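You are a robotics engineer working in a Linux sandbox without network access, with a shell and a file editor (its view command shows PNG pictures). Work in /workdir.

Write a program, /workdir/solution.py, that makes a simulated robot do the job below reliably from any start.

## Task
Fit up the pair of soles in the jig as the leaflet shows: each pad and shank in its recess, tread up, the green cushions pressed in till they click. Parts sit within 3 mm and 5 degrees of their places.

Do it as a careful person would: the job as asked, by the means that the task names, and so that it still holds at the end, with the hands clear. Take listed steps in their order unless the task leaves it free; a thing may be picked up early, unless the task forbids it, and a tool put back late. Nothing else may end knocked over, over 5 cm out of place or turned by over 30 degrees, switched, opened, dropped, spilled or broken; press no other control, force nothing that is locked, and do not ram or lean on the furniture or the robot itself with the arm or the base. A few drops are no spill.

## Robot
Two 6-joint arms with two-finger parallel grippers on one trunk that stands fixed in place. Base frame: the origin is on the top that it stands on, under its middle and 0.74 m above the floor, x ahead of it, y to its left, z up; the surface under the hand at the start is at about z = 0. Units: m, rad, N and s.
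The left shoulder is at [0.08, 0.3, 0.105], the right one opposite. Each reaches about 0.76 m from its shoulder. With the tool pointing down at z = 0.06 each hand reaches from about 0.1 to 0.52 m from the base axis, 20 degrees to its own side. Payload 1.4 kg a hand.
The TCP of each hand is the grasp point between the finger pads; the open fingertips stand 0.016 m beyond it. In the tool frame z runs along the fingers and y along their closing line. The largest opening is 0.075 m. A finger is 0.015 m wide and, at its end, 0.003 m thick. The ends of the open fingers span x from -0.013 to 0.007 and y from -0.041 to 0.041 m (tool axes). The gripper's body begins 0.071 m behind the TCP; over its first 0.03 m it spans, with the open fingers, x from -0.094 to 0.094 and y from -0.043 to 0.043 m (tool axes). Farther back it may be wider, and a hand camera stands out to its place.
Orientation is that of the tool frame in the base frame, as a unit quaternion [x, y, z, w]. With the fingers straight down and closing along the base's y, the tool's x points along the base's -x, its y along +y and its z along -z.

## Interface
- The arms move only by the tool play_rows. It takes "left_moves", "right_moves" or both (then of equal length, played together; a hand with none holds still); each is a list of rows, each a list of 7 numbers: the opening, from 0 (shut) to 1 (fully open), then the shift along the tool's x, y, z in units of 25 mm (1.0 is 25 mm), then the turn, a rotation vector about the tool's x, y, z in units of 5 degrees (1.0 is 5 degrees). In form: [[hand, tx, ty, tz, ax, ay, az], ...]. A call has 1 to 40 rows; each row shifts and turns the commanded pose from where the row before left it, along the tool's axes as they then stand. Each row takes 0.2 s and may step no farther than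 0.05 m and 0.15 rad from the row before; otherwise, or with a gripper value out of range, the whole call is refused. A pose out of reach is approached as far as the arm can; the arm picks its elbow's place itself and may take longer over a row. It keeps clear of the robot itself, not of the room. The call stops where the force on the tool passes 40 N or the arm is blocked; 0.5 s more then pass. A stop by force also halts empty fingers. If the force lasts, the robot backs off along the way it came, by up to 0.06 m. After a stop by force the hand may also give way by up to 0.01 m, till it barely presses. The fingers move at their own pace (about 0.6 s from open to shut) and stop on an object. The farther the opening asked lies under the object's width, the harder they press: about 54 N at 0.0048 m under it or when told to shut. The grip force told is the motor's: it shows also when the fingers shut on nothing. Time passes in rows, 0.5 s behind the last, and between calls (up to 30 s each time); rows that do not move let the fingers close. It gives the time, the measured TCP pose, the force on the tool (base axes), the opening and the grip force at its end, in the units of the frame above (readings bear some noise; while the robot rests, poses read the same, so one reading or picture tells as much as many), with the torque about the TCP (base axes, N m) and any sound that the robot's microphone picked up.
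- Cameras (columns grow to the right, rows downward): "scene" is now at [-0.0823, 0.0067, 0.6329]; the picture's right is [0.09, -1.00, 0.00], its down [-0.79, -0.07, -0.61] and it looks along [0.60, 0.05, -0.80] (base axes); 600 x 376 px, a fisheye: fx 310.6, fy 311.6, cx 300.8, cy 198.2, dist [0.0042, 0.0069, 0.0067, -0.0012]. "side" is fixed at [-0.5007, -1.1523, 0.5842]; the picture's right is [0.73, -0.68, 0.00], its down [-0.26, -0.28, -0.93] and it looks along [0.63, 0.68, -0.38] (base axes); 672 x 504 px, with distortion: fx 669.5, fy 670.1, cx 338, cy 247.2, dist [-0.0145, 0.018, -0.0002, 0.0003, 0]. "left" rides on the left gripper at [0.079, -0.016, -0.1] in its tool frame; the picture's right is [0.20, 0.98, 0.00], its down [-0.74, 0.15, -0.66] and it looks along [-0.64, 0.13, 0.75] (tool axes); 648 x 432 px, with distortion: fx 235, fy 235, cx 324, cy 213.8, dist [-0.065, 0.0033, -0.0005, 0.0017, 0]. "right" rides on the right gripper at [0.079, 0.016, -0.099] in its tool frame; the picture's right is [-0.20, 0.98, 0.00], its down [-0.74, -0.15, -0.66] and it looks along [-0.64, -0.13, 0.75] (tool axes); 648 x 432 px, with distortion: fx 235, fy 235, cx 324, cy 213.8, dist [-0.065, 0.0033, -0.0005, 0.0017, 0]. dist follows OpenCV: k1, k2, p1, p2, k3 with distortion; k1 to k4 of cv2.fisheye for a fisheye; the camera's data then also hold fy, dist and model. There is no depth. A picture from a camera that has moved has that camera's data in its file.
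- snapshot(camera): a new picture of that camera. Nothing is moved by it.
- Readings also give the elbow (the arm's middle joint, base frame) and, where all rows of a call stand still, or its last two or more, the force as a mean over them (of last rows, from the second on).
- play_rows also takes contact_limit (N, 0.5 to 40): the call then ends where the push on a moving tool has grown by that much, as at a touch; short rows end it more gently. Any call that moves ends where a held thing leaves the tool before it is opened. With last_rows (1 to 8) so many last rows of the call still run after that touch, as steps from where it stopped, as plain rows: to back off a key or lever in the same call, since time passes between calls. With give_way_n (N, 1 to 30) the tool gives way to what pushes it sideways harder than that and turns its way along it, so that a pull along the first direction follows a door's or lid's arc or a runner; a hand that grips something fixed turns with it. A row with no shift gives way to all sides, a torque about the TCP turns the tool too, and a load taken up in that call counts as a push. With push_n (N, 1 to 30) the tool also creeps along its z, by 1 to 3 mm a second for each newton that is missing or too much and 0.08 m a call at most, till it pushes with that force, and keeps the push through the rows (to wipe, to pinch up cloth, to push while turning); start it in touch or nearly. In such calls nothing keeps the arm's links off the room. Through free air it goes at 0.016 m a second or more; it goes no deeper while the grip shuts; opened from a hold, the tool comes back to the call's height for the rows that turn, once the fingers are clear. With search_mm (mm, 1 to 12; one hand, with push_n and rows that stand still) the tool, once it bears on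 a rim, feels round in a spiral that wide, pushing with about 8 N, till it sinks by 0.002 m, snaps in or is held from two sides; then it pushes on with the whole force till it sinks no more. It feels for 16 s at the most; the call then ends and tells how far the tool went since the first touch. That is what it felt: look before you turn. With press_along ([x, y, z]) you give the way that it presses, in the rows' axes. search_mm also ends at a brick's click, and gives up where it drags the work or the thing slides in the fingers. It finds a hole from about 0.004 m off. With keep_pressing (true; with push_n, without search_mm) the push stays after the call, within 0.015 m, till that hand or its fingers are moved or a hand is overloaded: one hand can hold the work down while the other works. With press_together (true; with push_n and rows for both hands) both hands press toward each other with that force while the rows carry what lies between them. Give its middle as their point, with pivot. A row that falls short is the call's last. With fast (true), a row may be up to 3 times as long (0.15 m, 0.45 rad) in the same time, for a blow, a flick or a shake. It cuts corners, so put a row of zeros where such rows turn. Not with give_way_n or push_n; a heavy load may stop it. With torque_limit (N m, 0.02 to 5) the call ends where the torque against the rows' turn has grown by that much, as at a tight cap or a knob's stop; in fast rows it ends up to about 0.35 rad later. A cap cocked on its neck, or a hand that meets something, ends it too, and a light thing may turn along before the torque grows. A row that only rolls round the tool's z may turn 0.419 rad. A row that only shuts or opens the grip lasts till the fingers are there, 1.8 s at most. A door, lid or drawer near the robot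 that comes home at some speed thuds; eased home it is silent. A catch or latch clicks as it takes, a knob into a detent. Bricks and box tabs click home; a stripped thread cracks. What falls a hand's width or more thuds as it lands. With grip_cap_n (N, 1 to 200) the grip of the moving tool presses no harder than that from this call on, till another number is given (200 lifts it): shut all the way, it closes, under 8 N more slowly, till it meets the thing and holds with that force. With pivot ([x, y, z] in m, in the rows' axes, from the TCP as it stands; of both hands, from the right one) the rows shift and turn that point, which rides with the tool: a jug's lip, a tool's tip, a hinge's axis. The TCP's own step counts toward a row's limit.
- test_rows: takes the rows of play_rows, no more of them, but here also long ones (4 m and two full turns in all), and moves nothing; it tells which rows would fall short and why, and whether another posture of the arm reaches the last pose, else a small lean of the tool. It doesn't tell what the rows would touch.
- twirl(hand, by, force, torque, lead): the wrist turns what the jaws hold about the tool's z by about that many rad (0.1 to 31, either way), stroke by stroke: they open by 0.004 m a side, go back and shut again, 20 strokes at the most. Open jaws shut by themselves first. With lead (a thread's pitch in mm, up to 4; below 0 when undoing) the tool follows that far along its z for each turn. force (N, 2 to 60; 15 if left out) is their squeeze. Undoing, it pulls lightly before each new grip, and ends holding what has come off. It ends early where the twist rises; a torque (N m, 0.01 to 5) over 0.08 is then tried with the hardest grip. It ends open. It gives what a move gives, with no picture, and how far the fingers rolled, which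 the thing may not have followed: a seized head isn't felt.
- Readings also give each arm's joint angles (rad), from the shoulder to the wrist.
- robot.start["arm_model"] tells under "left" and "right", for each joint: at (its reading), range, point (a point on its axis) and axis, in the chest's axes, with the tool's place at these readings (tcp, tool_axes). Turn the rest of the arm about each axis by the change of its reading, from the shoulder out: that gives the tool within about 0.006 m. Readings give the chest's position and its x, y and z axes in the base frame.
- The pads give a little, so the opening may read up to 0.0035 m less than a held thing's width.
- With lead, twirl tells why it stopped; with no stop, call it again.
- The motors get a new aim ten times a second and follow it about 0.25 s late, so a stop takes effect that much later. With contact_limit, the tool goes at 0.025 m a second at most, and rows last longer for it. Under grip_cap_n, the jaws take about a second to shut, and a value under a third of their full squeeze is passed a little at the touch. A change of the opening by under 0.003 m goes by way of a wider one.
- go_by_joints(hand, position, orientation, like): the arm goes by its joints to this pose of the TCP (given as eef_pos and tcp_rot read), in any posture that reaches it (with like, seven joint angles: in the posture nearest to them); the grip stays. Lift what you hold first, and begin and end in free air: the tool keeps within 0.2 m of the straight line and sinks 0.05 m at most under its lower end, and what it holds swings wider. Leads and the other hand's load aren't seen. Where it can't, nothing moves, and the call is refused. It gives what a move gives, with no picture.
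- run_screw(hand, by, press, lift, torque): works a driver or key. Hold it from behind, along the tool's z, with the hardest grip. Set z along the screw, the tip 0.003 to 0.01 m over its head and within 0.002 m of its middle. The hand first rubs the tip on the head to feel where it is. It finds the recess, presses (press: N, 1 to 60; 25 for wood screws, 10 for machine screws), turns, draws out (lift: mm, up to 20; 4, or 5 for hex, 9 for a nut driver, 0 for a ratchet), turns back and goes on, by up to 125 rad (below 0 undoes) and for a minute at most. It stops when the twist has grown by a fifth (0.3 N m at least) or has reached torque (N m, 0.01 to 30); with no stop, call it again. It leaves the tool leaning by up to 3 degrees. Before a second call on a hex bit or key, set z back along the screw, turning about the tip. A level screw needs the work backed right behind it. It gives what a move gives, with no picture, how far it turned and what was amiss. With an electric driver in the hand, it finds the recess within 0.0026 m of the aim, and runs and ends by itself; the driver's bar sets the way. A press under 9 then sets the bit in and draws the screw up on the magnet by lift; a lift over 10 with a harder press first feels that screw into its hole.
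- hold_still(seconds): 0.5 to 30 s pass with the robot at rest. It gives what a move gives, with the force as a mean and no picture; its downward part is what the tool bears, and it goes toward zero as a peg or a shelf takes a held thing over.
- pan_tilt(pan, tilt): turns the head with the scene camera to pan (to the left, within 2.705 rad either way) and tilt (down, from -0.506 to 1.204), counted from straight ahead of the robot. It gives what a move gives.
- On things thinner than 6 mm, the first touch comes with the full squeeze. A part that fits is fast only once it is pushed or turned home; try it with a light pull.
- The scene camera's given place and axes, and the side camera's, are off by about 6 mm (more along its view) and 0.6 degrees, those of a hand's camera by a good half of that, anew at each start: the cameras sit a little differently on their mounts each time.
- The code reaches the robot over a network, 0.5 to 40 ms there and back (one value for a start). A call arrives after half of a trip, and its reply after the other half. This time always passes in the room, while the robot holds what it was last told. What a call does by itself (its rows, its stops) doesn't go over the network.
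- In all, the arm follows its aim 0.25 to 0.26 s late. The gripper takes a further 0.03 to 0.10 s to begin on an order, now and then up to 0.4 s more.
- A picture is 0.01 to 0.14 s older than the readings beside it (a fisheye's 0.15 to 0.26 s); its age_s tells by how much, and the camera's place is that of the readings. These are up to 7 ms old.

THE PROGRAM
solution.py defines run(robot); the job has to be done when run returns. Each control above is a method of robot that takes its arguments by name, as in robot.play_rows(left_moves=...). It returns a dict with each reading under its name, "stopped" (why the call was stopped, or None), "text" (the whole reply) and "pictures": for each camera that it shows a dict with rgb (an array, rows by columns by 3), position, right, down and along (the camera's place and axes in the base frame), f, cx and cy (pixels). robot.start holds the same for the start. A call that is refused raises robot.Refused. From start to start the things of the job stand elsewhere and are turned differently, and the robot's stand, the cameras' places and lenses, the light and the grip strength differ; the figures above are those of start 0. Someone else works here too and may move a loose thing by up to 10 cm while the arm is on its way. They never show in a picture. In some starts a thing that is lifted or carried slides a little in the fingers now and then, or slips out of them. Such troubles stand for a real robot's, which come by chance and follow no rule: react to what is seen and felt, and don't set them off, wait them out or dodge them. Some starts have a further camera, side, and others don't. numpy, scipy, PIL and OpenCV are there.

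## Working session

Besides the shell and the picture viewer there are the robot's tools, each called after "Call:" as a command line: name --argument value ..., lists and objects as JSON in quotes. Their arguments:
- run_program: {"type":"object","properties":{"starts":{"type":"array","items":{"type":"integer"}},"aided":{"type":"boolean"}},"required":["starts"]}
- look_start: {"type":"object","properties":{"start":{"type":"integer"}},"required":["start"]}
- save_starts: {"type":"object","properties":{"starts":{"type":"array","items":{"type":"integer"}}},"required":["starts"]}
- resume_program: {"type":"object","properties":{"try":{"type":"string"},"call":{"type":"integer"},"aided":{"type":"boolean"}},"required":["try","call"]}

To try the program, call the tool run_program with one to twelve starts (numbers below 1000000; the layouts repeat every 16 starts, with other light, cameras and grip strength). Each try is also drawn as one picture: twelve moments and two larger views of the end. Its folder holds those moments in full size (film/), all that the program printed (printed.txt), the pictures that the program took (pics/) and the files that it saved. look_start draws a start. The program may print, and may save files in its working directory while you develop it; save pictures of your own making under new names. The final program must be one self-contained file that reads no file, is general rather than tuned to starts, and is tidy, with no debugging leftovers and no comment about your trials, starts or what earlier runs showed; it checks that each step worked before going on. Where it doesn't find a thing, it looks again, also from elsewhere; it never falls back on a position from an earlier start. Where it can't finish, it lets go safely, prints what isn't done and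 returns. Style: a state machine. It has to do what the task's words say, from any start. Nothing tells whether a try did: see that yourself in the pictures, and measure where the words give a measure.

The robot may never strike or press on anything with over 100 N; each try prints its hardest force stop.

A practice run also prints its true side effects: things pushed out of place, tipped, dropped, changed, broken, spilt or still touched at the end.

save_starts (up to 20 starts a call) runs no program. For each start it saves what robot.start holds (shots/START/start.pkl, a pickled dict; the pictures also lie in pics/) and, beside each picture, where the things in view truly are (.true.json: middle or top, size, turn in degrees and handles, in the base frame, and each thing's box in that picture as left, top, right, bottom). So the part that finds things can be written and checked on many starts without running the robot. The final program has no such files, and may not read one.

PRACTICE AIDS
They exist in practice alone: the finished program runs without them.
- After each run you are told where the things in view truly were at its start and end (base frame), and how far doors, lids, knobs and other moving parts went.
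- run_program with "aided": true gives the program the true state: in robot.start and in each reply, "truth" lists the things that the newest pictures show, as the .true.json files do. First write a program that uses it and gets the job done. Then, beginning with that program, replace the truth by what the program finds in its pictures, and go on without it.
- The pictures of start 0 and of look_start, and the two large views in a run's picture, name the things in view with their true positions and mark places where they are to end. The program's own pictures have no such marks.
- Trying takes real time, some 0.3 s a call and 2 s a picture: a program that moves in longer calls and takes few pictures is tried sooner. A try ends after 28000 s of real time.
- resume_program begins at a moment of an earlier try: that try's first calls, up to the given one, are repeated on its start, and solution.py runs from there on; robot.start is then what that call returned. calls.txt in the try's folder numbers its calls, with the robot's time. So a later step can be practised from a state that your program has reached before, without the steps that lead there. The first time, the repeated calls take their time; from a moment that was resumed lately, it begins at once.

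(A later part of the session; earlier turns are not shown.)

```bash
cd /workdir; ls; wc -l src/*.py; cat build.sh; cat src/p3_arm.py
```

```text
build.sh
dev
pics
runs
shots
solution.py
src
src_bak1
src_bak2
src_bak3
src_bak4
start0
v
    55 src/d0_head.py
    30 src/e1.py
    31 src/e10.py
    34 src/e11.py
    61 src/e2.py
    23 src/e3.py
    24 src/e4.py
    15 src/e5.py
    19 src/e6.py
    81 src/e7.py
    11 src/e8.py
    38 src/e9.py
   346 src/p1_geo.py
   324 src/p2_see.py
   487 src/p3_arm.py
   264 src/p4_plan.py
   610 src/p5_job.py
  2453 total
#!/bin/bash
# usage: build.sh TAIL [run call]   |   build.sh final
cd /workdir/src
if [ "$1" = final ]; then cat p[0-9]*.py | grep -v '#DEV' > ../solution.py
else cat p[0-9]*.py d0_head.py "$1" > ../solution.py
  if [ -n "$2" ]; then echo "RESUME = ('$2', $3)" >> ../solution.py; else echo "RESUME = None" >> ../solution.py; fi
fi
python -c "compile(open('/workdir/solution.py').read(),'s','exec')" && wc -l ../solution.py
# ---------------------------------------------------------------------------------------------------- the room

# Points that bound the gripper's body and its camera, in the tool's frame.
BODY = np.array([[x, s * y, z] for x, y, z in [
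    (-0.094, 0.043, -0.071), (-0.04, 0.052, -0.068), (0.012, 0.052, -0.065), (0.055, 0.043, -0.075),
    (0.098, 0.035, -0.086), (0.113, 0.035, -0.103), (0.08, 0.035, -0.135), (-0.094, 0.04, -0.13),
    (-0.085, 0.035, -0.2)] for s in (-1, 0, 1)])
WALL_X, TABLE_HALF, BASE_PLATE_HALF, TRAVEL_HEIGHT = 0.755, 0.72, (0.04, 0.105), 0.06


class Setback(Exception):
    """A step did not work; the state machine decides how to go on."""


def hand_points(width):
    return np.vstack([finger_corners(width, side)[[0, 3, 4]].reshape(-1, 3) for side in (-1, 1)] + [BODY])


class Room:
    """The things that stand too tall to be passed over."""

    def __init__(self):
        self.jig = None
        self.leaflet = None

    def clearance(self, X):
        """How far the nearest of some points is from the wall, the leaflet, the head's mast and the arms' bases."""
        gaps = [WALL_X - X[:, 0], norm(X[:, :2]) - np.where(X[:, 2] < 0.08, 0.055, 0.04)]
        gaps += [np.maximum(norm(X[:, :2] - base[:2]) - 0.045, X[:, 2] - 0.15) for base in BASE.values()]
        if self.leaflet is not None:
            x, y, z = apply(inv(self.leaflet), X).T
            gaps.append(np.max([np.abs(x) - LEAFLET_HALF - 0.005, 0.85 * (LEAFLET_LEAN * z - y), z - LEAFLET_HEIGHT], 0))
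        return np.min(gaps)

    def hide_leaflet(self, view):
        x, z = Grid((-LEAFLET_HALF, 0), (LEAFLET_HALF + 0.01, LEAFLET_HEIGHT), 0.02).xy.reshape(-1, 2).T
        view.hide(apply(self.leaflet, np.column_stack([x, LEAFLET_LEAN * z, z])), 1)


# ------------------------------------------------------------------------------------------------------ an arm
# What parts an arm's readings from its true pose: joint offsets, the seats of its base and of its camera, sag under
# load and backlash. These are the usual values and their spreads; Calibration finds the actual ones.

OFFSET, FOOT, SEAT, SAG, LASH = (slice(k, k + 6) for k in range(0, 30, 6))
MODEL_USUAL = np.r_[np.zeros(10), -0.012, np.zeros(7),
                    0, 0.0008, 0.0014, 0.007, 0.011, 0, 0.0034, 0.0012, 0.0007, 0.0008, 0.002, 0.002]
MODEL_SPREAD = np.r_[0.015, 0.015, 0.015, 0.06, 0.045, 0.045, 0.02, 0.02, 0.02, 0.008, 0.012, 0,
                     0.003, 0.003, 0.006, 0.006, 0.006, 0.006,
                     0, 0.0005, 0.0006, 0.004, 0.005, 0, 0.0007, 0.0003, 0.0003, 0.0005, 0.0008, 0.0008]
JOINT_NOISE = 0.001
JOINT_STIFFNESS = np.array([130, 130, 130, 10, 10, 10])
ROW_UNIT, ROW_GRAIN = np.repeat([0.025, np.radians(5)], 3), np.repeat([0.0001, np.radians(0.01)], 3)
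HOME, REST_YAW = np.array([0, 0.44, 1.29, 1.42, 0, 0]), 1.35


class Arm:
    """Moves one arm to true poses, making up for its reading errors and its joints' friction."""

    def __init__(self, robot, hand, room):
        self.robot, self.hand, self.room = robot, hand, room
        self.model = MODEL_USUAL.copy()
        self.friction = np.array([0.0065, 0.007, 0.017, 0.014, 0.014, 0.015])
        self.u, self.side, self.clicks = None, np.zeros(6), 0
        self.read(robot.start)
        self.aim = self.u.copy()
        self.commanded, self.in_step = forward(hand, self.aim), False
        self.opening = float(np.clip(self.width / FULL_OPENING, 0, 1))
        self.load = np.zeros((0, 3))
        self.goal, self.failures = self.tool, []

    # What the readings mean.

    def read(self, reply):
        s, q = SIDE[self.hand], reply[self.hand + "_joint angles"]
        u = np.array([-s * q[0], q[1], q[3], q[4], s * (q[5] - np.pi / 2), -s * q[6]])
        miss, J = jacobian(lambda d: forward(self.hand, u + d)[:3, 3] - reply[self.hand + "_eef_pos"], 6)
        u -= J.T @ np.linalg.solve(J @ J.T + 0.03 * np.eye(3), miss)
        if self.u is not None:
            lash, lag = np.maximum(self.model[LASH], 0.0005), self.aim - u
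            pushed = (np.abs(u - self.u) > 0.02) & (np.abs(lag) > 0.003)
            self.side = np.where(pushed, np.sign(lag), np.clip(self.side + (u - self.u) / lash, -1, 1))
        self.u, self.width, self.reply = u, reply[self.hand + "_gripper_width"], reply

    def joints(self, u, side, model):
        return u + model[OFFSET] + model[SAG] * gravity_torques(self.hand, u) - model[LASH] * side

    def foot(self, model=None):
        """The motion that takes the arm from where it is read to stand to where it stands."""
        T = step((self.model if model is None else model)[FOOT])
        T[:3, 3] += BASE[self.hand] - T[:3, :3] @ BASE[self.hand]
        return T

    def tool_at(self, q, model=None):
        return self.foot(model) @ forward(self.hand, q)

    def camera_on(self, tool, model=None):
        return tool @ CAMERA_MOUNT[self.hand] @ step((self.model if model is None else model)[SEAT])

    @property
    def q(self):
        """The true joint angles."""
        return self.joints(self.u, self.side, self.model)

    @property
    def tool(self):
        return self.tool_at(self.q)

    def reading_for(self, q, side=0.0):
        return 2 * q - self.joints(q, side, self.model)

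    def solve(self, T):
        """True joint angles for a true tool pose; None where the arm cannot take it."""
        q = inverse(self.hand, inv(self.foot()) @ T)
        return q if q is not None and self.slack(q) >= 0 else None

    def slack(self, q):
        """How far the nearest joint is from its limit."""
        return np.minimum(q - self.model[OFFSET] - JOINT_MIN, JOINT_MAX + self.model[OFFSET] - q).min()

    def reach(self, T):
        q = self.solve(T)
        if q is None:
            raise Setback(f"a pose is out of the {self.hand} arm's reach")
        return q

    def look(self, margin=4):
        tool = self.tool
        view = View(self.robot.snapshot(camera=self.hand)["pictures"][self.hand], self.camera_on(tool))
        view.hide_hand(tool, self.width, margin)
        keep(self, view)  #DEV
        return view

    # Where it may go.

    def points(self, T, width=None):
        return apply(T, np.vstack([hand_points(self.opening * FULL_OPENING if width is None else width), self.load]))

    def clearance(self, q, width=None):
        """The least distance of the hand and its load from tall things, the arm's upper link and the other arm."""
        X = self.points(self.tool_at(q), width)
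        shoulder, elbow, *wrist = apply(self.foot(), np.array(links(self.hand, q)[:4]))
        along = np.clip((X - shoulder) @ (elbow - shoulder) / UPPER_ARM ** 2, 0, 1)
        return min(self.room.clearance(X), self.room.clearance(np.array(wrist)) - 0.035,
                   norm(X - shoulder - along[:, None] * (elbow - shoulder)).min() - 0.035,
                   norm(X[:, :2] - BASE[self.hand][:2] * [1, -1]).min() - 0.08)

    def shun(self, weight):
        """Notes that the work went wrong at the goal of the last journey."""
        self.failures.append((self.goal, weight))

    def aversion(self, T):
        """How much has gone wrong near a tool pose; infinite where that is too much to try it again."""
        total = sum(weight for goal, weight in self.failures
                    if norm((T - goal)[:2, 3]) < 0.035 and norm(gap(goal, T)[3:]) < 0.25)
        return total if total < 4 else np.inf

    def lowest(self, q):
        return self.points(self.tool_at(q))[:, 2].min()

    def lifted(self, q, height):
        """Joint angles near q with which nothing of the hand hangs lower than a height."""
        q = q.copy()
        for _ in range(6):
            short = height - self.lowest(q)
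            if short < 0.001:
                break
            higher = inverse(self.hand, raised(forward(self.hand, q), short))
            q = q - [0, short / 0.5, 0, 0, 0, 0] if higher is None else higher
            q = np.clip(q, JOINT_MIN + self.model[OFFSET], JOINT_MAX + self.model[OFFSET])
        return q

    def leg(self, a, b, height):
        way = gap(forward(self.hand, a), forward(self.hand, a + (b - a) / 20)) * 20
        count = int(max(norm(b - a) / 0.13, norm(way[3:]) / 0.12, norm(way[:3]) / 0.038)) + 1
        return [self.lifted(a + (b - a) * k / count, height) for k in range(1, count)] + [b]

    def route(self, goal, height=TRAVEL_HEIGHT):
        """A path of joint angles to a goal that keeps clear of the room; None if there is none."""
        start = self.q
        height = min(height, self.lowest(goal))
        margin = min(0.02, self.clearance(start) - 0.003, self.clearance(goal) - 0.003)
        middle = (start + goal) / 2

        def drawn_in(q, roll):
            return self.lifted(np.array([q[0], 0.45, 1.85, 1.0, 0, roll]), height)

        for stops in ([], [drawn_in(middle, middle[5])], [drawn_in(start, start[5]), drawn_in(goal, goal[5])],
                      [drawn_in(start, start[5]), drawn_in(middle, 0), drawn_in(goal, goal[5])]):
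            corners = [start] + stops + [goal]
            path = [q for a, b in zip(corners, corners[1:]) for q in self.leg(a, b, height)]
            if all(self.clearance(q) > margin for q in path):
                return path
        return None

    # Moving.

    def drag(self, q, direction):
        """How far the aim has to lead the joints for them to move in a direction."""
        load = np.abs(gravity_torques(self.hand, q))
        return direction * (self.friction + [0, 0.0019 * load[1], 0, 0, 0, 0]) - load * [0, 0.0003, 0.0008, 0.005, 0, 0]

    def rows(self, aims, opening):
        """Rows that lead through a list of aims, and the commanded pose after them.

        A step that would be too long is split. The robot rounds each row, so each one makes up for the one before.
        """
        rows, last, T = [], self.aim, self.commanded
        for aim in aims:
            for count in itertools.count(1):
                poses = [forward(self.hand, last + (aim - last) * k / count) for k in range(count + 1)]
                steps = [gap(A, B) for A, B in zip(poses, poses[1:])]
                if all(norm(s[:3]) < 0.048 and norm(s[3:]) < 0.145 for s in steps):
                    break
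            for B in poses[1:]:
                move = np.round(gap(T, B) / ROW_GRAIN) * ROW_GRAIN
                rows.append([float(opening), *map(float, move / ROW_UNIT)])
                T = T @ step(move)
            last = aim
        return rows, T

    def play(self, aims, opening=None):
        aims = [np.clip(aim, JOINT_MIN - 0.03, JOINT_MAX + 0.03) for aim in aims]
        opening = self.opening if opening is None else opening
        rows, commanded = self.rows(aims, opening)
        before = (self.hand, TAG[0], self.u, self.aim, aims[-4:], len(aims))  #DEV
        for k in range(0, len(rows), 40):
            reply = self.robot.play_rows(**{self.hand + "_moves": rows[k:k + 40]})
            note(self, reply)  #DEV
            self.clicks += any(sound in reply["text"].partition("heard:")[2] for sound in ("snap", "click"))
            if reply["stopped"] or "out of reach" in reply["text"]:
                self.shun(0 if reply["stopped"] else 4)
                self.read(reply)
                self.aim, self.commanded, self.in_step = self.u.copy(), forward(self.hand, self.u), False
                raise Setback(f"the {self.hand} arm fell short: {reply['stopped'] or 'out of reach'}")
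        self.aim, self.commanded, self.opening = aims[-1], commanded, opening
        self.read(reply)
        record(before + (self.u, reply[self.hand + "_ft_force"]))  #DEV
        return reply

    def get_in_step(self):
        """Commands the present aim as a whole pose, since rows count from a pose that a stop leaves unknown."""
        T = forward(self.hand, self.aim)
        try:
            reply = self.robot.go_by_joints(hand=self.hand, position=T[:3, 3].tolist(),
                                            orientation=Rotation.from_matrix(T[:3, :3]).as_quat().tolist(),
                                            like=self.reply[self.hand + "_joint angles"])
        except self.robot.Refused:
            return
        note(self, reply)  #DEV
        self.commanded, self.in_step = T, not reply["stopped"]
        self.read(reply)
        log("   in step", self.u - self.aim)  #DEV

    def can_follow(self, path):
        """Asks the robot whether it would go along a path of true joint angles."""
        poses = [self.commanded] + [forward(self.hand, aim) for aim in self.aims_along(path)][::-1][::len(path) // 40 + 1][::-1]
        rows = [[self.opening, *map(float, gap(A, B) / ROW_UNIT)] for A, B in zip(poses, poses[1:])]
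        return "fall short" not in self.robot.test_rows(**{self.hand + "_moves": rows})["text"]

    def aims_along(self, path):
        aims, last, direction = [], self.q, self.side
        for q in path:
            direction = np.where(np.abs(q - last) > 0.0005, np.sign(q - last), direction)
            aims.append(self.reading_for(q, direction) + self.drag(q, direction))
            last = q
        return aims

    def pushing(self, T, force):
        """The joint angles to aim at for the tool to stay at a pose while it pushes with a force."""
        q = self.reach(T)
        J = jacobian(lambda d: apply(self.tool_at(q + d), TIP * UP), 6)[1]
        return q + J.T @ force / JOINT_STIFFNESS

    def follow(self, path):
        """Runs along a path of true joint angles, slowing toward its end."""
        before = path[-2] if len(path) > 1 else self.q
        if np.abs(path[-1] - before).max() > 0.03:
            path = path[:-1] + [before + (path[-1] - before) * k for k in (0.6, 0.9, 1.0)]
        return self.play(self.aims_along(path))

    def travel(self, goal, height=TRAVEL_HEIGHT):
        self.goal = self.tool_at(goal)
        if self.lowest(self.q) < height - 0.015:
            self.follow(self.leg(self.q, self.lifted(self.q, height), 0.0))
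        path = self.route(goal, height)
        if path is None:
            raise Setback(f"no free path for the {self.hand} arm")
        self.follow(path)
        if not self.in_step:
            self.get_in_step()

    def line(self, T, pace=0.015):
        """True joint angles along the straight way to a pose."""
        start = self.tool
        way = gap(start, T)
        count = int(max(norm(way[:3]) / pace, norm(way[3:]) / 0.08)) + 1
        path = [self.solve(start @ step(way * k / count)) for k in range(1, count)]
        return [q for q in path if q is not None] + [self.reach(T)]

    def glide(self, T, pace=0.015):
        return self.follow(self.line(T, pace))

    def settle(self, T, across=0.001, height=0.0007, turn=0.006, tries=6):
        """Brings the tool to a pose by short corrections; tells whether it came within the tolerances."""
        scale = np.array([across, across, height, 0.012, 0.012, turn])
        extra = np.zeros((2, 6))
        for attempt in range(tries + 1):
            q, axes = self.q, np.kron(np.eye(2), T[:3, :3]) / scale[:, None]
            miss, J = jacobian(lambda d: axes @ gap(T, self.tool_at(q + d)), 6)
            log("   settle", (miss * scale * 1e3).round(1))  #DEV
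            if np.abs(miss).max() < 1 or attempt == tries:
                return bool(np.abs(miss).max() < 1)
            change = self.fewest_joints(miss, J)
            way = np.sign(change)
            slack = way * np.where(way > 0, extra[0], extra[1])
            moving = self.reading_for(q + change, way) + self.drag(q, way) + slack
            resting = self.u + np.clip(self.aim - self.u, self.drag(q, -0.6), self.drag(q, 0.6))
            self.play([np.where(way != 0, moving, resting)])
            short = (q + change - self.q) * way
            extra += [way > 0, way < 0] * np.clip(np.where(short > 0.8 * np.abs(change), short + 0.001, short), -0.004, 0.004)

    @staticmethod
    def fewest_joints(miss, J):
        """The joint changes that best remove an error, given that each joint that moves also errs a little."""
        def outcome(chosen):
            change = np.zeros(6)
            change[chosen] = -np.linalg.lstsq(J[:, chosen], miss, rcond=None)[0]
            return np.sum((miss + J @ change) ** 2) + 0.0012 ** 2 * np.sum(J[:, chosen] ** 2), change
        choices = [list(c) for n in range(1, 7) for c in itertools.combinations(range(6), n)]
        return min(map(outcome, choices), key=lambda pair: pair[0])[1]

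    def grip(self, width):
        return self.play([self.aim], float(np.clip(width / FULL_OPENING, 0, 1)))

    def rest(self, yaw=REST_YAW):
        """Folds the arm and turns it to its own side."""
        self.travel(np.array([yaw * SIDE[self.hand], 0.0, 1.65, 1.3, 0, 0]), 0.1)

    def park(self):
        """Turns the arm to the back, where it hides the least of the table from the head."""
        self.rest(2.3)
        self.travel(np.array([2.3 * SIDE[self.hand], 0.45, 1.25, 1.35, 0, 0]), 0.1)


# ------------------------------------------------------------------------------------------------- calibration

class Calibration:
    """A Kalman filter over both arms' models and the jig's place, fed with the hand cameras' views of the jig."""

    def __init__(self, arms, room):
        self.arms, self.room = arms, room
        self.slots = {hand: np.r_[30 * k:30 * k + 30, 60:63] for k, hand in enumerate(arms)}
        self.state = np.r_[MODEL_USUAL, MODEL_USUAL, room.jig[:2, 3], heading(room.jig)]
        self.covariance = np.diag(np.r_[MODEL_SPREAD, MODEL_SPREAD, 0.02, 0.02, 0.04] ** 2)
        self.random = np.random.default_rng(0)
        for arm in arms.values():
            self.update(arm, lambda x, arm=arm: (arm.tool_at(arm.joints(HOME, 0, x), x)
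                                                 - forward(arm.hand, HOME))[:3, 3], np.eye(3) * 0.004 ** 2)

    def update(self, arm, miss, noise):
        """Takes in a measurement: `miss` of the arm's part of the state is zero but for noise."""
        slot, state = self.slots[arm.hand], self.state
        for _ in range(3):
            value, J = jacobian(lambda d: miss(state[slot] + d), 33)
            H = np.zeros((len(value), 63))
            H[:, slot] = J
            spread = H @ self.covariance @ H.T + noise
            surprise = value + H @ (self.state - state)
            gain = self.covariance @ H.T @ np.linalg.inv(spread)
            state = self.state - gain @ surprise
        log("   surprise %.1f" % (surprise @ np.linalg.solve(spread, surprise)))  #DEV
        if surprise @ np.linalg.solve(spread, surprise) > 80:
            return False
        self.state, self.covariance = state, self.covariance - gain @ spread @ gain.T
        for hand, each in self.arms.items():
            each.model = state[self.slots[hand]][:30]
        self.room.jig = flat(state[60], state[61], 0, state[62])
        return True

    @staticmethod
    def jig_in_camera(arm, u, side, x):
        return inv(arm.camera_on(arm.tool_at(arm.joints(u, side, x), x), x)) @ flat(x[30], x[31], 0, x[32])

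    def sensitivity(self, arm, u, side):
        x = self.state[self.slots[arm.hand]]
        M = self.jig_in_camera(arm, u, side, x)
        return jacobian(lambda d: gap(M, self.jig_in_camera(arm, u, side, x + d)), 33)[1]

    def doubt(self, arm):
        slot = self.slots[arm.hand]
        return self.covariance[np.ix_(slot, slot)]

    def search(self, view, spread):
        """The jig's pose in a view, among random poses around the expected one, drawn ever closer to the best."""
        rim, inward = (a[::3] for a in pocket_edges())
        border = Outline(box(JIG_HALF), 0.015)
        pale, dark = rim - 0.005 * inward, rim + 0.007 * inward
        inside, outside = (at_height(border.grown(d), JIG_TOP) for d in (-0.007, 0.012))
        shade = cv2.GaussianBlur(view.bright, (0, 0), 1.5)
        plate = cv2.GaussianBlur(sharpened(view.likeness(DARK)), (0, 0), 2.5)

        def contrast(field, Ms, high, low, scale):
            a, b = (view.pixels(X @ Ms[:, :3, :3].transpose(0, 2, 1) + Ms[:, None, :3, 3]) for X in (high, low))
            steps = np.clip((sample(field, a) - sample(field, b)) / scale, -1, 1)
            return np.mean(steps * (view.shows(a) & view.shows(b)), 1)

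        M, mean = inv(view.place) @ self.room.jig, np.zeros(6)
        for count in (1500, 600, 400, 400, 400):
            draws = self.random.multivariate_normal(mean, spread, count, check_valid="ignore")
            Ms = np.array([M @ step(d) for d in draws])
            score = contrast(shade, Ms, pale, dark, 0.2) + 0.5 * contrast(plate, Ms, inside, outside, 2.0)
            best = draws[np.argsort(score)[-20:]]
            mean, spread = best.mean(0), np.cov(best.T) + 0.1 * spread
        return view.place @ M @ step(mean)

    def observe(self, arm):
        """Takes a picture of the jig and learns from it; tells whether that worked."""
        view, u, side = arm.look(8), arm.u, arm.side
        J = self.sensitivity(arm, u, side)
        jitter = JOINT_NOISE ** 2 * J[:, OFFSET] @ J[:, OFFSET].T
        spread = J @ self.doubt(arm) @ J.T + jitter
        guess = self.search(view, 2 * spread) if np.trace(spread[:3, :3]) > 0.002 ** 2 else self.room.jig
        fit = Fit(view, view.rgb[..., 0], guess, pocket_edges(), (7, 5, 3, 2, 2), IN_SPACE, 4)
        log("   jig fit", round(fit.support, 2), round(fit.seen, 2), (gap(self.room.jig, fit.pose) * 1e3).round(1))  #DEV
        if fit.support < 0.6 or fit.seen < 0.2:
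            return False
        M = inv(view.place) @ fit.pose
        noise = np.linalg.inv(fit.information + np.eye(6)) + jitter + np.diag([2e-4] * 3 + [7e-4] * 3) ** 2
        return self.update(arm, lambda x: gap(M, self.jig_in_camera(arm, u, side, x)), noise)

    def viewpoints(self, arm, count=120):
        """Random postures from which the hand camera sees most of the jig's pockets."""
        rim, found = pocket_edges()[0][::8], []
        for _ in range(40000):
            draw = self.random.uniform
            place = BASE[arm.hand] * [1, 1, 0] + rz(draw(-1.5, 1.5)) @ [draw(0.15, 0.58), 0, draw(0.07, 0.2)]
            if norm(place - self.room.jig[:3, 3]) > 0.42:
                continue
            T = pose(rotmat([*self.random.normal(0, 0.35, 2), 0]) @ rz(draw(-np.pi, np.pi)) @ DOWN, place)
            x, y, z = apply(inv(arm.camera_on(T)) @ self.room.jig, rim).T
            in_sight = (np.abs(x) < 1.3 * z) & (y > -0.85 * z) & (y < np.where(np.abs(x) < 0.6 * z, 0.0, 0.5) * z)
            q = arm.solve(T) if in_sight.mean() > 0.6 else None
            if q is not None and arm.clearance(q) > 0.04 and arm.lowest(q) > 0.06:
                found.append(q)
                if len(found) == count:
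                    break
        return found

    def interest(self, arm):
        """Weights on the state whose product with its covariance is the mean square error of work on the table."""
        x, rows = self.state[self.slots[arm.hand]], []
        for yaw, (shoulder, elbow), roll in itertools.product((-0.7, 0.3), ((0.3, 2.3), (1.0, 1.1)), (-1.5, 0, 1.5)):
            u = np.array([yaw * SIDE[arm.hand], shoulder, elbow, np.pi - shoulder - elbow, 0, roll])
            T = arm.tool_at(arm.joints(u, 0, x), x)
            J = jacobian(lambda d: gap(T, arm.tool_at(arm.joints(u, 0, x + d), x + d)), 33)[1]
            rows.append(J[2:5] * [[1], [0.1], [0.1]])
        rows.append(np.eye(33)[12:14])
        rows = np.vstack(rows)
        return rows.T @ rows / 12

    def calibrate(self, arm, views=12):
        """Visits the viewpoints that tell most, until the arm is known well enough."""
        postures, interest = self.viewpoints(arm), self.interest(arm)
        Js = [self.sensitivity(arm, q, 0) for q in postures]
        learnt = 0
        for _ in range(2 * views):
            doubt = self.doubt(arm)
            log("  doubt %.2f mm" % (1e3 * np.sqrt(np.trace(interest @ doubt))))  #DEV
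            if learnt >= views or not postures:
                break
            height = 0.06 if learnt > 1 else 0.1

            def worth(k):
                J = Js[k]
                noise = JOINT_NOISE ** 2 * J[:, OFFSET] @ J[:, OFFSET].T + np.diag([4e-4] * 3 + [2e-3] * 3) ** 2
                gain = np.trace(interest @ doubt @ J.T @ np.linalg.solve(J @ doubt @ J.T + noise, J @ doubt))
                return gain * (arm.lowest(postures[k]) > height) / (3 + np.abs(postures[k] - arm.q).max())

            best = max(range(len(postures)), key=worth)
            Js.pop(best)
            path = arm.route(postures.pop(best), height + 0.01)
            if path is not None:
                arm.follow(path)
                learnt += self.observe(arm)
        return learnt >= views // 2
```

```bash
cd /workdir; cat src/p4_plan.py
```

```text
# ---------------------------------------------------------------------------------------------------- planning

GRIP_HEIGHT, PUSH_HEIGHT, LONGEST_PUSH = 0.0043, 0.0035, 0.07
GRASP_TILTS = np.radians([0, -10, 10, -20, 20, -30, 30, -36, -42])


class Thing:
    """An item on the table or the jig. Its shape is None until a close look has told how it lies.

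    It is missing from when a close look failed to make it out until it is spotted again; till then it is only an obstacle.
    """

    def __init__(self, kind, T, shape=None, missing=False):
        self.kind, self.pose, self.shape, self.missing = kind, T, shape, missing
        self.moves = self.presses = self.setbacks = self.misses = 0
        self.support, self.clicked = 0.0, False

    @property
    def xy(self):
        return self.pose[:2, 3]

    @property
    def top(self):
        return self.pose[:3, 3] + SHAPES[self.kind, 1].height * UP

    @property
    def on_table(self):
        return self.pose[2, 3] < 0.006

    def footprint(self):
        if self.shape is None:
            angles = np.arange(16) * np.pi / 8
            return self.xy + (SHAPES[self.kind, 1].radius + 0.005) * np.column_stack([np.cos(angles), np.sin(angles)])
        return apply(self.pose, at_height(self.shape.outline.points, 0))[:, :2]


class Relief:
    """A map of how high things stand on the table."""

    def __init__(self, room, arms, things):
        self.room, self.low, self.spacing = room, np.array([-0.2, -1.1]), 0.002
        self.heights = np.zeros((550, 1100), np.float32)
        areas = [(apply(room.jig, at_height(box(JIG_HALF), 0))[:, :2], JIG_TOP)]
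        areas += [(apply(arm.foot(), BASE[arm.hand])[:2] + box(BASE_PLATE_HALF), 0.02) for arm in arms.values()]
        areas += [(thing.footprint(), thing.top[2]) for thing in things]
        for points, height in sorted(areas, key=lambda area: area[1]):
            cv2.fillPoly(self.heights, [np.int32(16 * (points - self.low)[:, ::-1] / self.spacing)], height, shift=4)
        self.padded = cv2.dilate(self.heights, np.ones((3, 3)))
        self.distances = cv2.distanceTransform(np.uint8(self.heights == 0), cv2.DIST_L2, 5) * self.spacing

    def cells(self, X):
        index = np.int32((X[..., :2] - self.low) / self.spacing + 0.5)
        return np.clip(index[..., 0], 0, 549), np.clip(index[..., 1], 0, 1099)

    def headroom(self, X):
        return np.min(X[:, 2] - self.padded[self.cells(X)])

    def space(self, X):
        """How far points are from anything else on the table and from its ends."""
        sideways = TABLE_HALF - np.abs(X[:, 1] - self.room.jig[1, 3])
        return min(self.distances[self.cells(X)].min(), self.room.clearance(X), sideways.min(), X[:, 0].min())

    def free_places(self, shape, start, goal):
        """Poses on the table with room around an item, those nearest to the way between two points first."""
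        rim = at_height(np.vstack([shape.outline.points[::4], 0.5 * shape.outline.points[::8]]), 0)
        spots = Grid((0.14, -0.7), (0.53, 0.71), 0.02).at(0.0).reshape(-1, 3)
        for spot in spots[np.argsort(norm(spots[:, :2] - start) + norm(spots[:, :2] - goal))]:
            if self.space(spot[None]) > 0.04:
                for yaw in np.radians(np.arange(0, 360, 20)):
                    T = flat(*spot, yaw)
                    if self.space(apply(T, rim)) > 0.018:
                        yield T


def hover(tool, height):
    """A tool pose drawn back by a height, partly along the fingers."""
    way = UP - tool[:3, 2]
    return pose(tool[:3, :3], tool[:3, 3] + height * way / way[2])


def awkwardness(arm, tool, width, relief=None, least_height=0.016):
    """How awkward it is to come down to a tool pose; infinite where it cannot be done."""
    q = arm.solve(tool)
    if q is None or arm.slack(q) < 0.04:
        return np.inf
    body = apply(tool, BODY)
    height = body[:, 2].min()
    if height < least_height or relief is not None and relief.headroom(body) < 0.006:
        return np.inf
    clearance = arm.clearance(q, width)
    if clearance < 0.015 or arm.solve(hover(tool, 0.035)) is None:
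        return np.inf
    return (0.02 / arm.slack(q) + 0.1 * abs(q[5]) + max(0.0, 1.0 - q[2]) + max(0.0, 0.04 - clearance) / 0.02
            + max(0.0, 0.035 - height) / 0.03 + arm.aversion(tool))


class Grasp:
    """One way for an arm to hold an item: the tool's pose in the item's frame."""

    def __init__(self, arm, shape, grip, flip, tilt, spare):
        point, angle, self.width = grip
        self.arm, self.shape, self.tilt = arm, shape, tilt
        self.rough = all(grip is not other for other in shape.grips)
        R = rz(angle - np.pi / 2 + flip) @ ry(tilt) @ DOWN
        rim = FINGER_RIM @ R.T
        height = 0.0125 if shape.kind == "midsole" else GRIP_HEIGHT
        touching = rim[rim[:, 2] - rim[:, 2].min() < shape.height - height]
        middle = (touching.min(0) + touching.max(0)) / 2
        self.tool = pose(R, np.array([*point, height]) - [*middle[:2], rim[:, 2].min()])
        self.opening = min(self.width + spare, FULL_OPENING)
        self.points = np.vstack([finger_points(self.opening - 0.004), finger_points(self.opening + 0.002)])

    def strain(self, T, relief=None):
        """How awkward the grasp is with the item at a pose; infinite where it cannot be done."""
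        tool = T @ self.tool
        strain = awkwardness(self.arm, tool, self.opening, relief)
        if np.isfinite(strain) and relief is not None and relief.headroom(apply(tool, self.points)) < 0.0005:
            return np.inf
        return strain + 2 * abs(self.tilt) + self.rough

    def strain_in_place(self, place):
        strain = self.strain(place) if abs(self.tilt) < 0.4 and not self.rough else np.inf
        if self.shape.kind == "midsole" or not np.isfinite(strain):
            return strain
        leads = rank_leads(self.arm, self.shape, inv(self.tool), self.width, place)
        return strain + (0.004 - leads[0][0]) / 0.002 if leads else np.inf


def grasps(arms, thing):
    spare = 0.02 if thing.on_table or thing.kind == "midsole" else 0.01
    return [Grasp(arm, thing.shape, grip, flip, tilt, spare) for tilt in GRASP_TILTS
            for grip in thing.shape.grips + thing.shape.rough_grips for arm in arms.values() for flip in (0, np.pi)]


def rank_leads(arm, shape, held, width, place):
    """Well-spaced bearings along which a held part can go corner first into its recess, best first, with their merits.

    A bearing is the better, the more leeway its corner has, the deeper the fingertips let it dip, and the less
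    leverage it has to turn the part in the fingers.
    """
    tool = inv(held)
    tips = apply(tool, finger_points(width))
    options, ranked = [], []
    for lead, leeway in shape.leeways.items():
        stages = [shape.leaning(lead, LEAN, forward, height) for forward, height in
                  ((-BACK_OFF, 0), (-BACK_OFF, 0.017), (0.004, 0))]
        shallow = max(0.0, RECESS_DEPTH - apply(stages[0], tips)[:, 2].min())
        merit = leeway - 1.5 * shallow - 0.06 * abs(apply(held, shape.corner(lead))[0])
        postures = (arm.solve(place @ T @ tool) for T in stages)
        if merit > 0 and all(q is not None and arm.slack(q) > 0.01 and arm.clearance(q, width) > 0.008 for q in postures):
            options.append((merit, lead))
    for merit, lead in sorted(options, reverse=True):
        if all(abs(wrap(lead - other)) > 0.7 for _, other in ranked):
            ranked.append((merit, lead))
    return ranked


def plan_move(arms, thing, place, relief):
    """A grasp and a pose to take a thing to: its place if one grasp will do, else a free spot on the way."""
    every = grasps(arms, thing)
    at_start = {g: g.strain(thing.pose, relief) for g in every}
    first = sorted((g for g in every if np.isfinite(at_start[g])), key=at_start.get)
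    if not first:
        return None, None
    at_place = {g: g.strain_in_place(place) for g in every}
    second = sorted((g for g in every if np.isfinite(at_place[g])), key=at_place.get)
    if not second:
        raise Setback(f"neither arm can put the {thing.shape.name} in its place")
    good = [g for g in second if at_place[g] < at_place[second[0]] + 1 + thing.moves]
    direct = [g for g in good if g in first and g.arm.solve(thing.pose @ g.tool)[2] > 0.9]
    if direct and (thing.on_table or thing.kind == "midsole"):
        return min(direct, key=lambda g: at_start[g] + at_place[g]), place
    options = []
    for T in relief.free_places(thing.shape, thing.xy, place[:2, 3]):
        onward = min(g.strain(T, relief) + at_place[g] for g in good[:4])
        if np.isfinite(onward):
            grasp = min(first[:8], key=lambda g: g.strain(T, relief) + at_start[g])
            cost = grasp.strain(T, relief) + at_start[grasp] + onward
            if np.isfinite(cost):
                options.append((cost, grasp, T))
        if len(options) == 80:
            break
    return min(options, key=lambda option: option[0])[1:] if options else (None, None)


def fingertips_on(arm, point, tilt, roll=0.0, swivel=0.0):
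    """The tool's pose with the shut fingertips on a point, slanting away from the arm's base by a tilt."""
    x, y = point[:2] - BASE[arm.hand][:2]
    R = rz(np.arctan2(y, x) + swivel) @ ry(-tilt) @ DOWN @ rz(roll)
    return pose(R, point - TIP * R[:, 2])


def fingertips_behind(thing, R, ahead, margin):
    """The pose of a tool with shut fingers that is ready to push a thing in a direction."""
    X = finger_points(0.0, 12) @ R.T
    lift = thing.pose[2, 3] + PUSH_HEIGHT - X[:, 2].min()
    axes = np.column_stack([ahead, np.cross(UP, ahead)])[:2]
    low, rim = X[X[:, 2] + lift < thing.top[2], :2] @ axes, thing.footprint() @ axes
    across = rim[:, 1].mean() - low[:, 1].mean()
    offsets = rim[:, None] - low - [0, across]
    along = offsets[np.abs(offsets[..., 1]) < 0.003, 0].min() - margin
    return pose(R, [*axes @ [along, across], lift])


def plan_push(arms, thing, relief):
    """An arm, its tool's pose behind a thing, and a shift that brings the thing toward where it can be gripped."""
    rim, tips = at_height(thing.footprint(), thing.pose[2, 3]), finger_points(0.0)
    every = [g for g in grasps(arms, thing) if g.tilt > -0.6 and not g.rough]

    def cost(arm, tool):
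        strain = awkwardness(arm, tool, 0.0, relief, 0.011)
        free = np.isfinite(strain) and relief.headroom(apply(tool, tips)) > 0.001
        return strain + np.arccos(-tool[2, 2]) if free else np.inf

    def way_to_go(ahead):
        """How far the thing must go in a direction to lie well within the room where it can be gripped."""
        within = False
        for distance in np.arange(0.02, 0.3, 0.02):
            near = distance < LONGEST_PUSH + 0.02
            if near and relief.space(rim + distance * ahead) <= 0:
                break
            T = flat(*(distance * ahead)) @ thing.pose
            before, within = within, any(np.isfinite(g.strain(T, relief if near else None)) for g in every)
            if before and within:
                return distance
        return None

    stances = [(arm, fingertips_on(arm, thing.top, tilt, roll, swivel)) for arm in arms.values()
               for tilt in (0.19, -0.2, -0.45, 0.45, 0.7, 0.8, 0.87, 0.93) for roll in (0, 0.8, -0.8, 1.57, -1.57, 1.8, -1.8)
               for swivel in (0, 0.2, -0.2)]
    stances = [(arm, tool[:3, :3]) for arm, tool in stances if arm.solve(tool) is not None]
    ways = [(way_to_go(ahead), ahead) for ahead in (rz(bearing)[:, 0] for bearing in np.radians(np.arange(0, 360, 15)))]
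    options = []
    for distance, ahead in sorted((way for way in ways if way[0]), key=lambda way: way[0]):
        for (arm, R), margin in itertools.product(stances, (0.006, 0.001, -0.003)):
            tool, shift = fingertips_behind(thing, R, ahead, margin), (min(distance, LONGEST_PUSH) + margin) * ahead
            first = cost(arm, tool)
            if np.isfinite(first) and all(np.isfinite(cost(arm, flat(*(k * shift)) @ tool)) for k in (1, 0.67, 0.33)):
                options.append((first + 15 * distance - 150 * margin, arm, tool, shift))
        if len(options) > 60:
            break
    if not options:
        raise Setback(f"neither arm can get at the {thing.shape.name}")
    return sorted(options, key=lambda option: option[0])[thing.setbacks % len(options)][1:]


def viewpoints(arms, target, distance):
    """Arms and joint angles with which a hand camera has a clear view of a point, best first, each from another side."""
    options, ranked = [], []
    for arm, tilt, roll, aside, farther in itertools.product(arms.values(), (0, 0.25, 0.5, 0.7, -0.25, -0.5),
                                                             (0, 0.8, -0.8, 1.6, -1.6), (0, 0.5, -0.5), (1, 1.25, 1.55)):
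        R, ray = fingertips_on(arm, target, tilt, roll)[:3, :3], np.array([aside, -0.38, 1])
        T = pose(R, target - R @ apply(CAMERA_MOUNT[arm.hand], ray * distance * farther / norm(ray)))
        q = arm.solve(T)
        if q is not None and arm.clearance(q, FULL_OPENING) > 0.025 and arm.lowest(q) > max(0.055, target[2] + 0.025):
            eye = arm.camera_on(T)[:3, 3] - target
            cost = 10 * norm(eye) + 2 * norm(eye[:2]) / eye[2] + 0.5 * abs(aside) + 0.3 * np.abs(q - arm.q).max()
            options.append((cost + 0.1 * abs(roll) + max(0.0, 1.3 - q[2]) + arm.aversion(T), eye, arm, q))
    for _, eye, arm, q in sorted(options, key=lambda option: option[0]):
        if all(norm(eye - other) > 0.4 * distance for other, _, _ in ranked):
            ranked.append((eye, arm, q))
    return [(arm, q) for _, arm, q in ranked]
```

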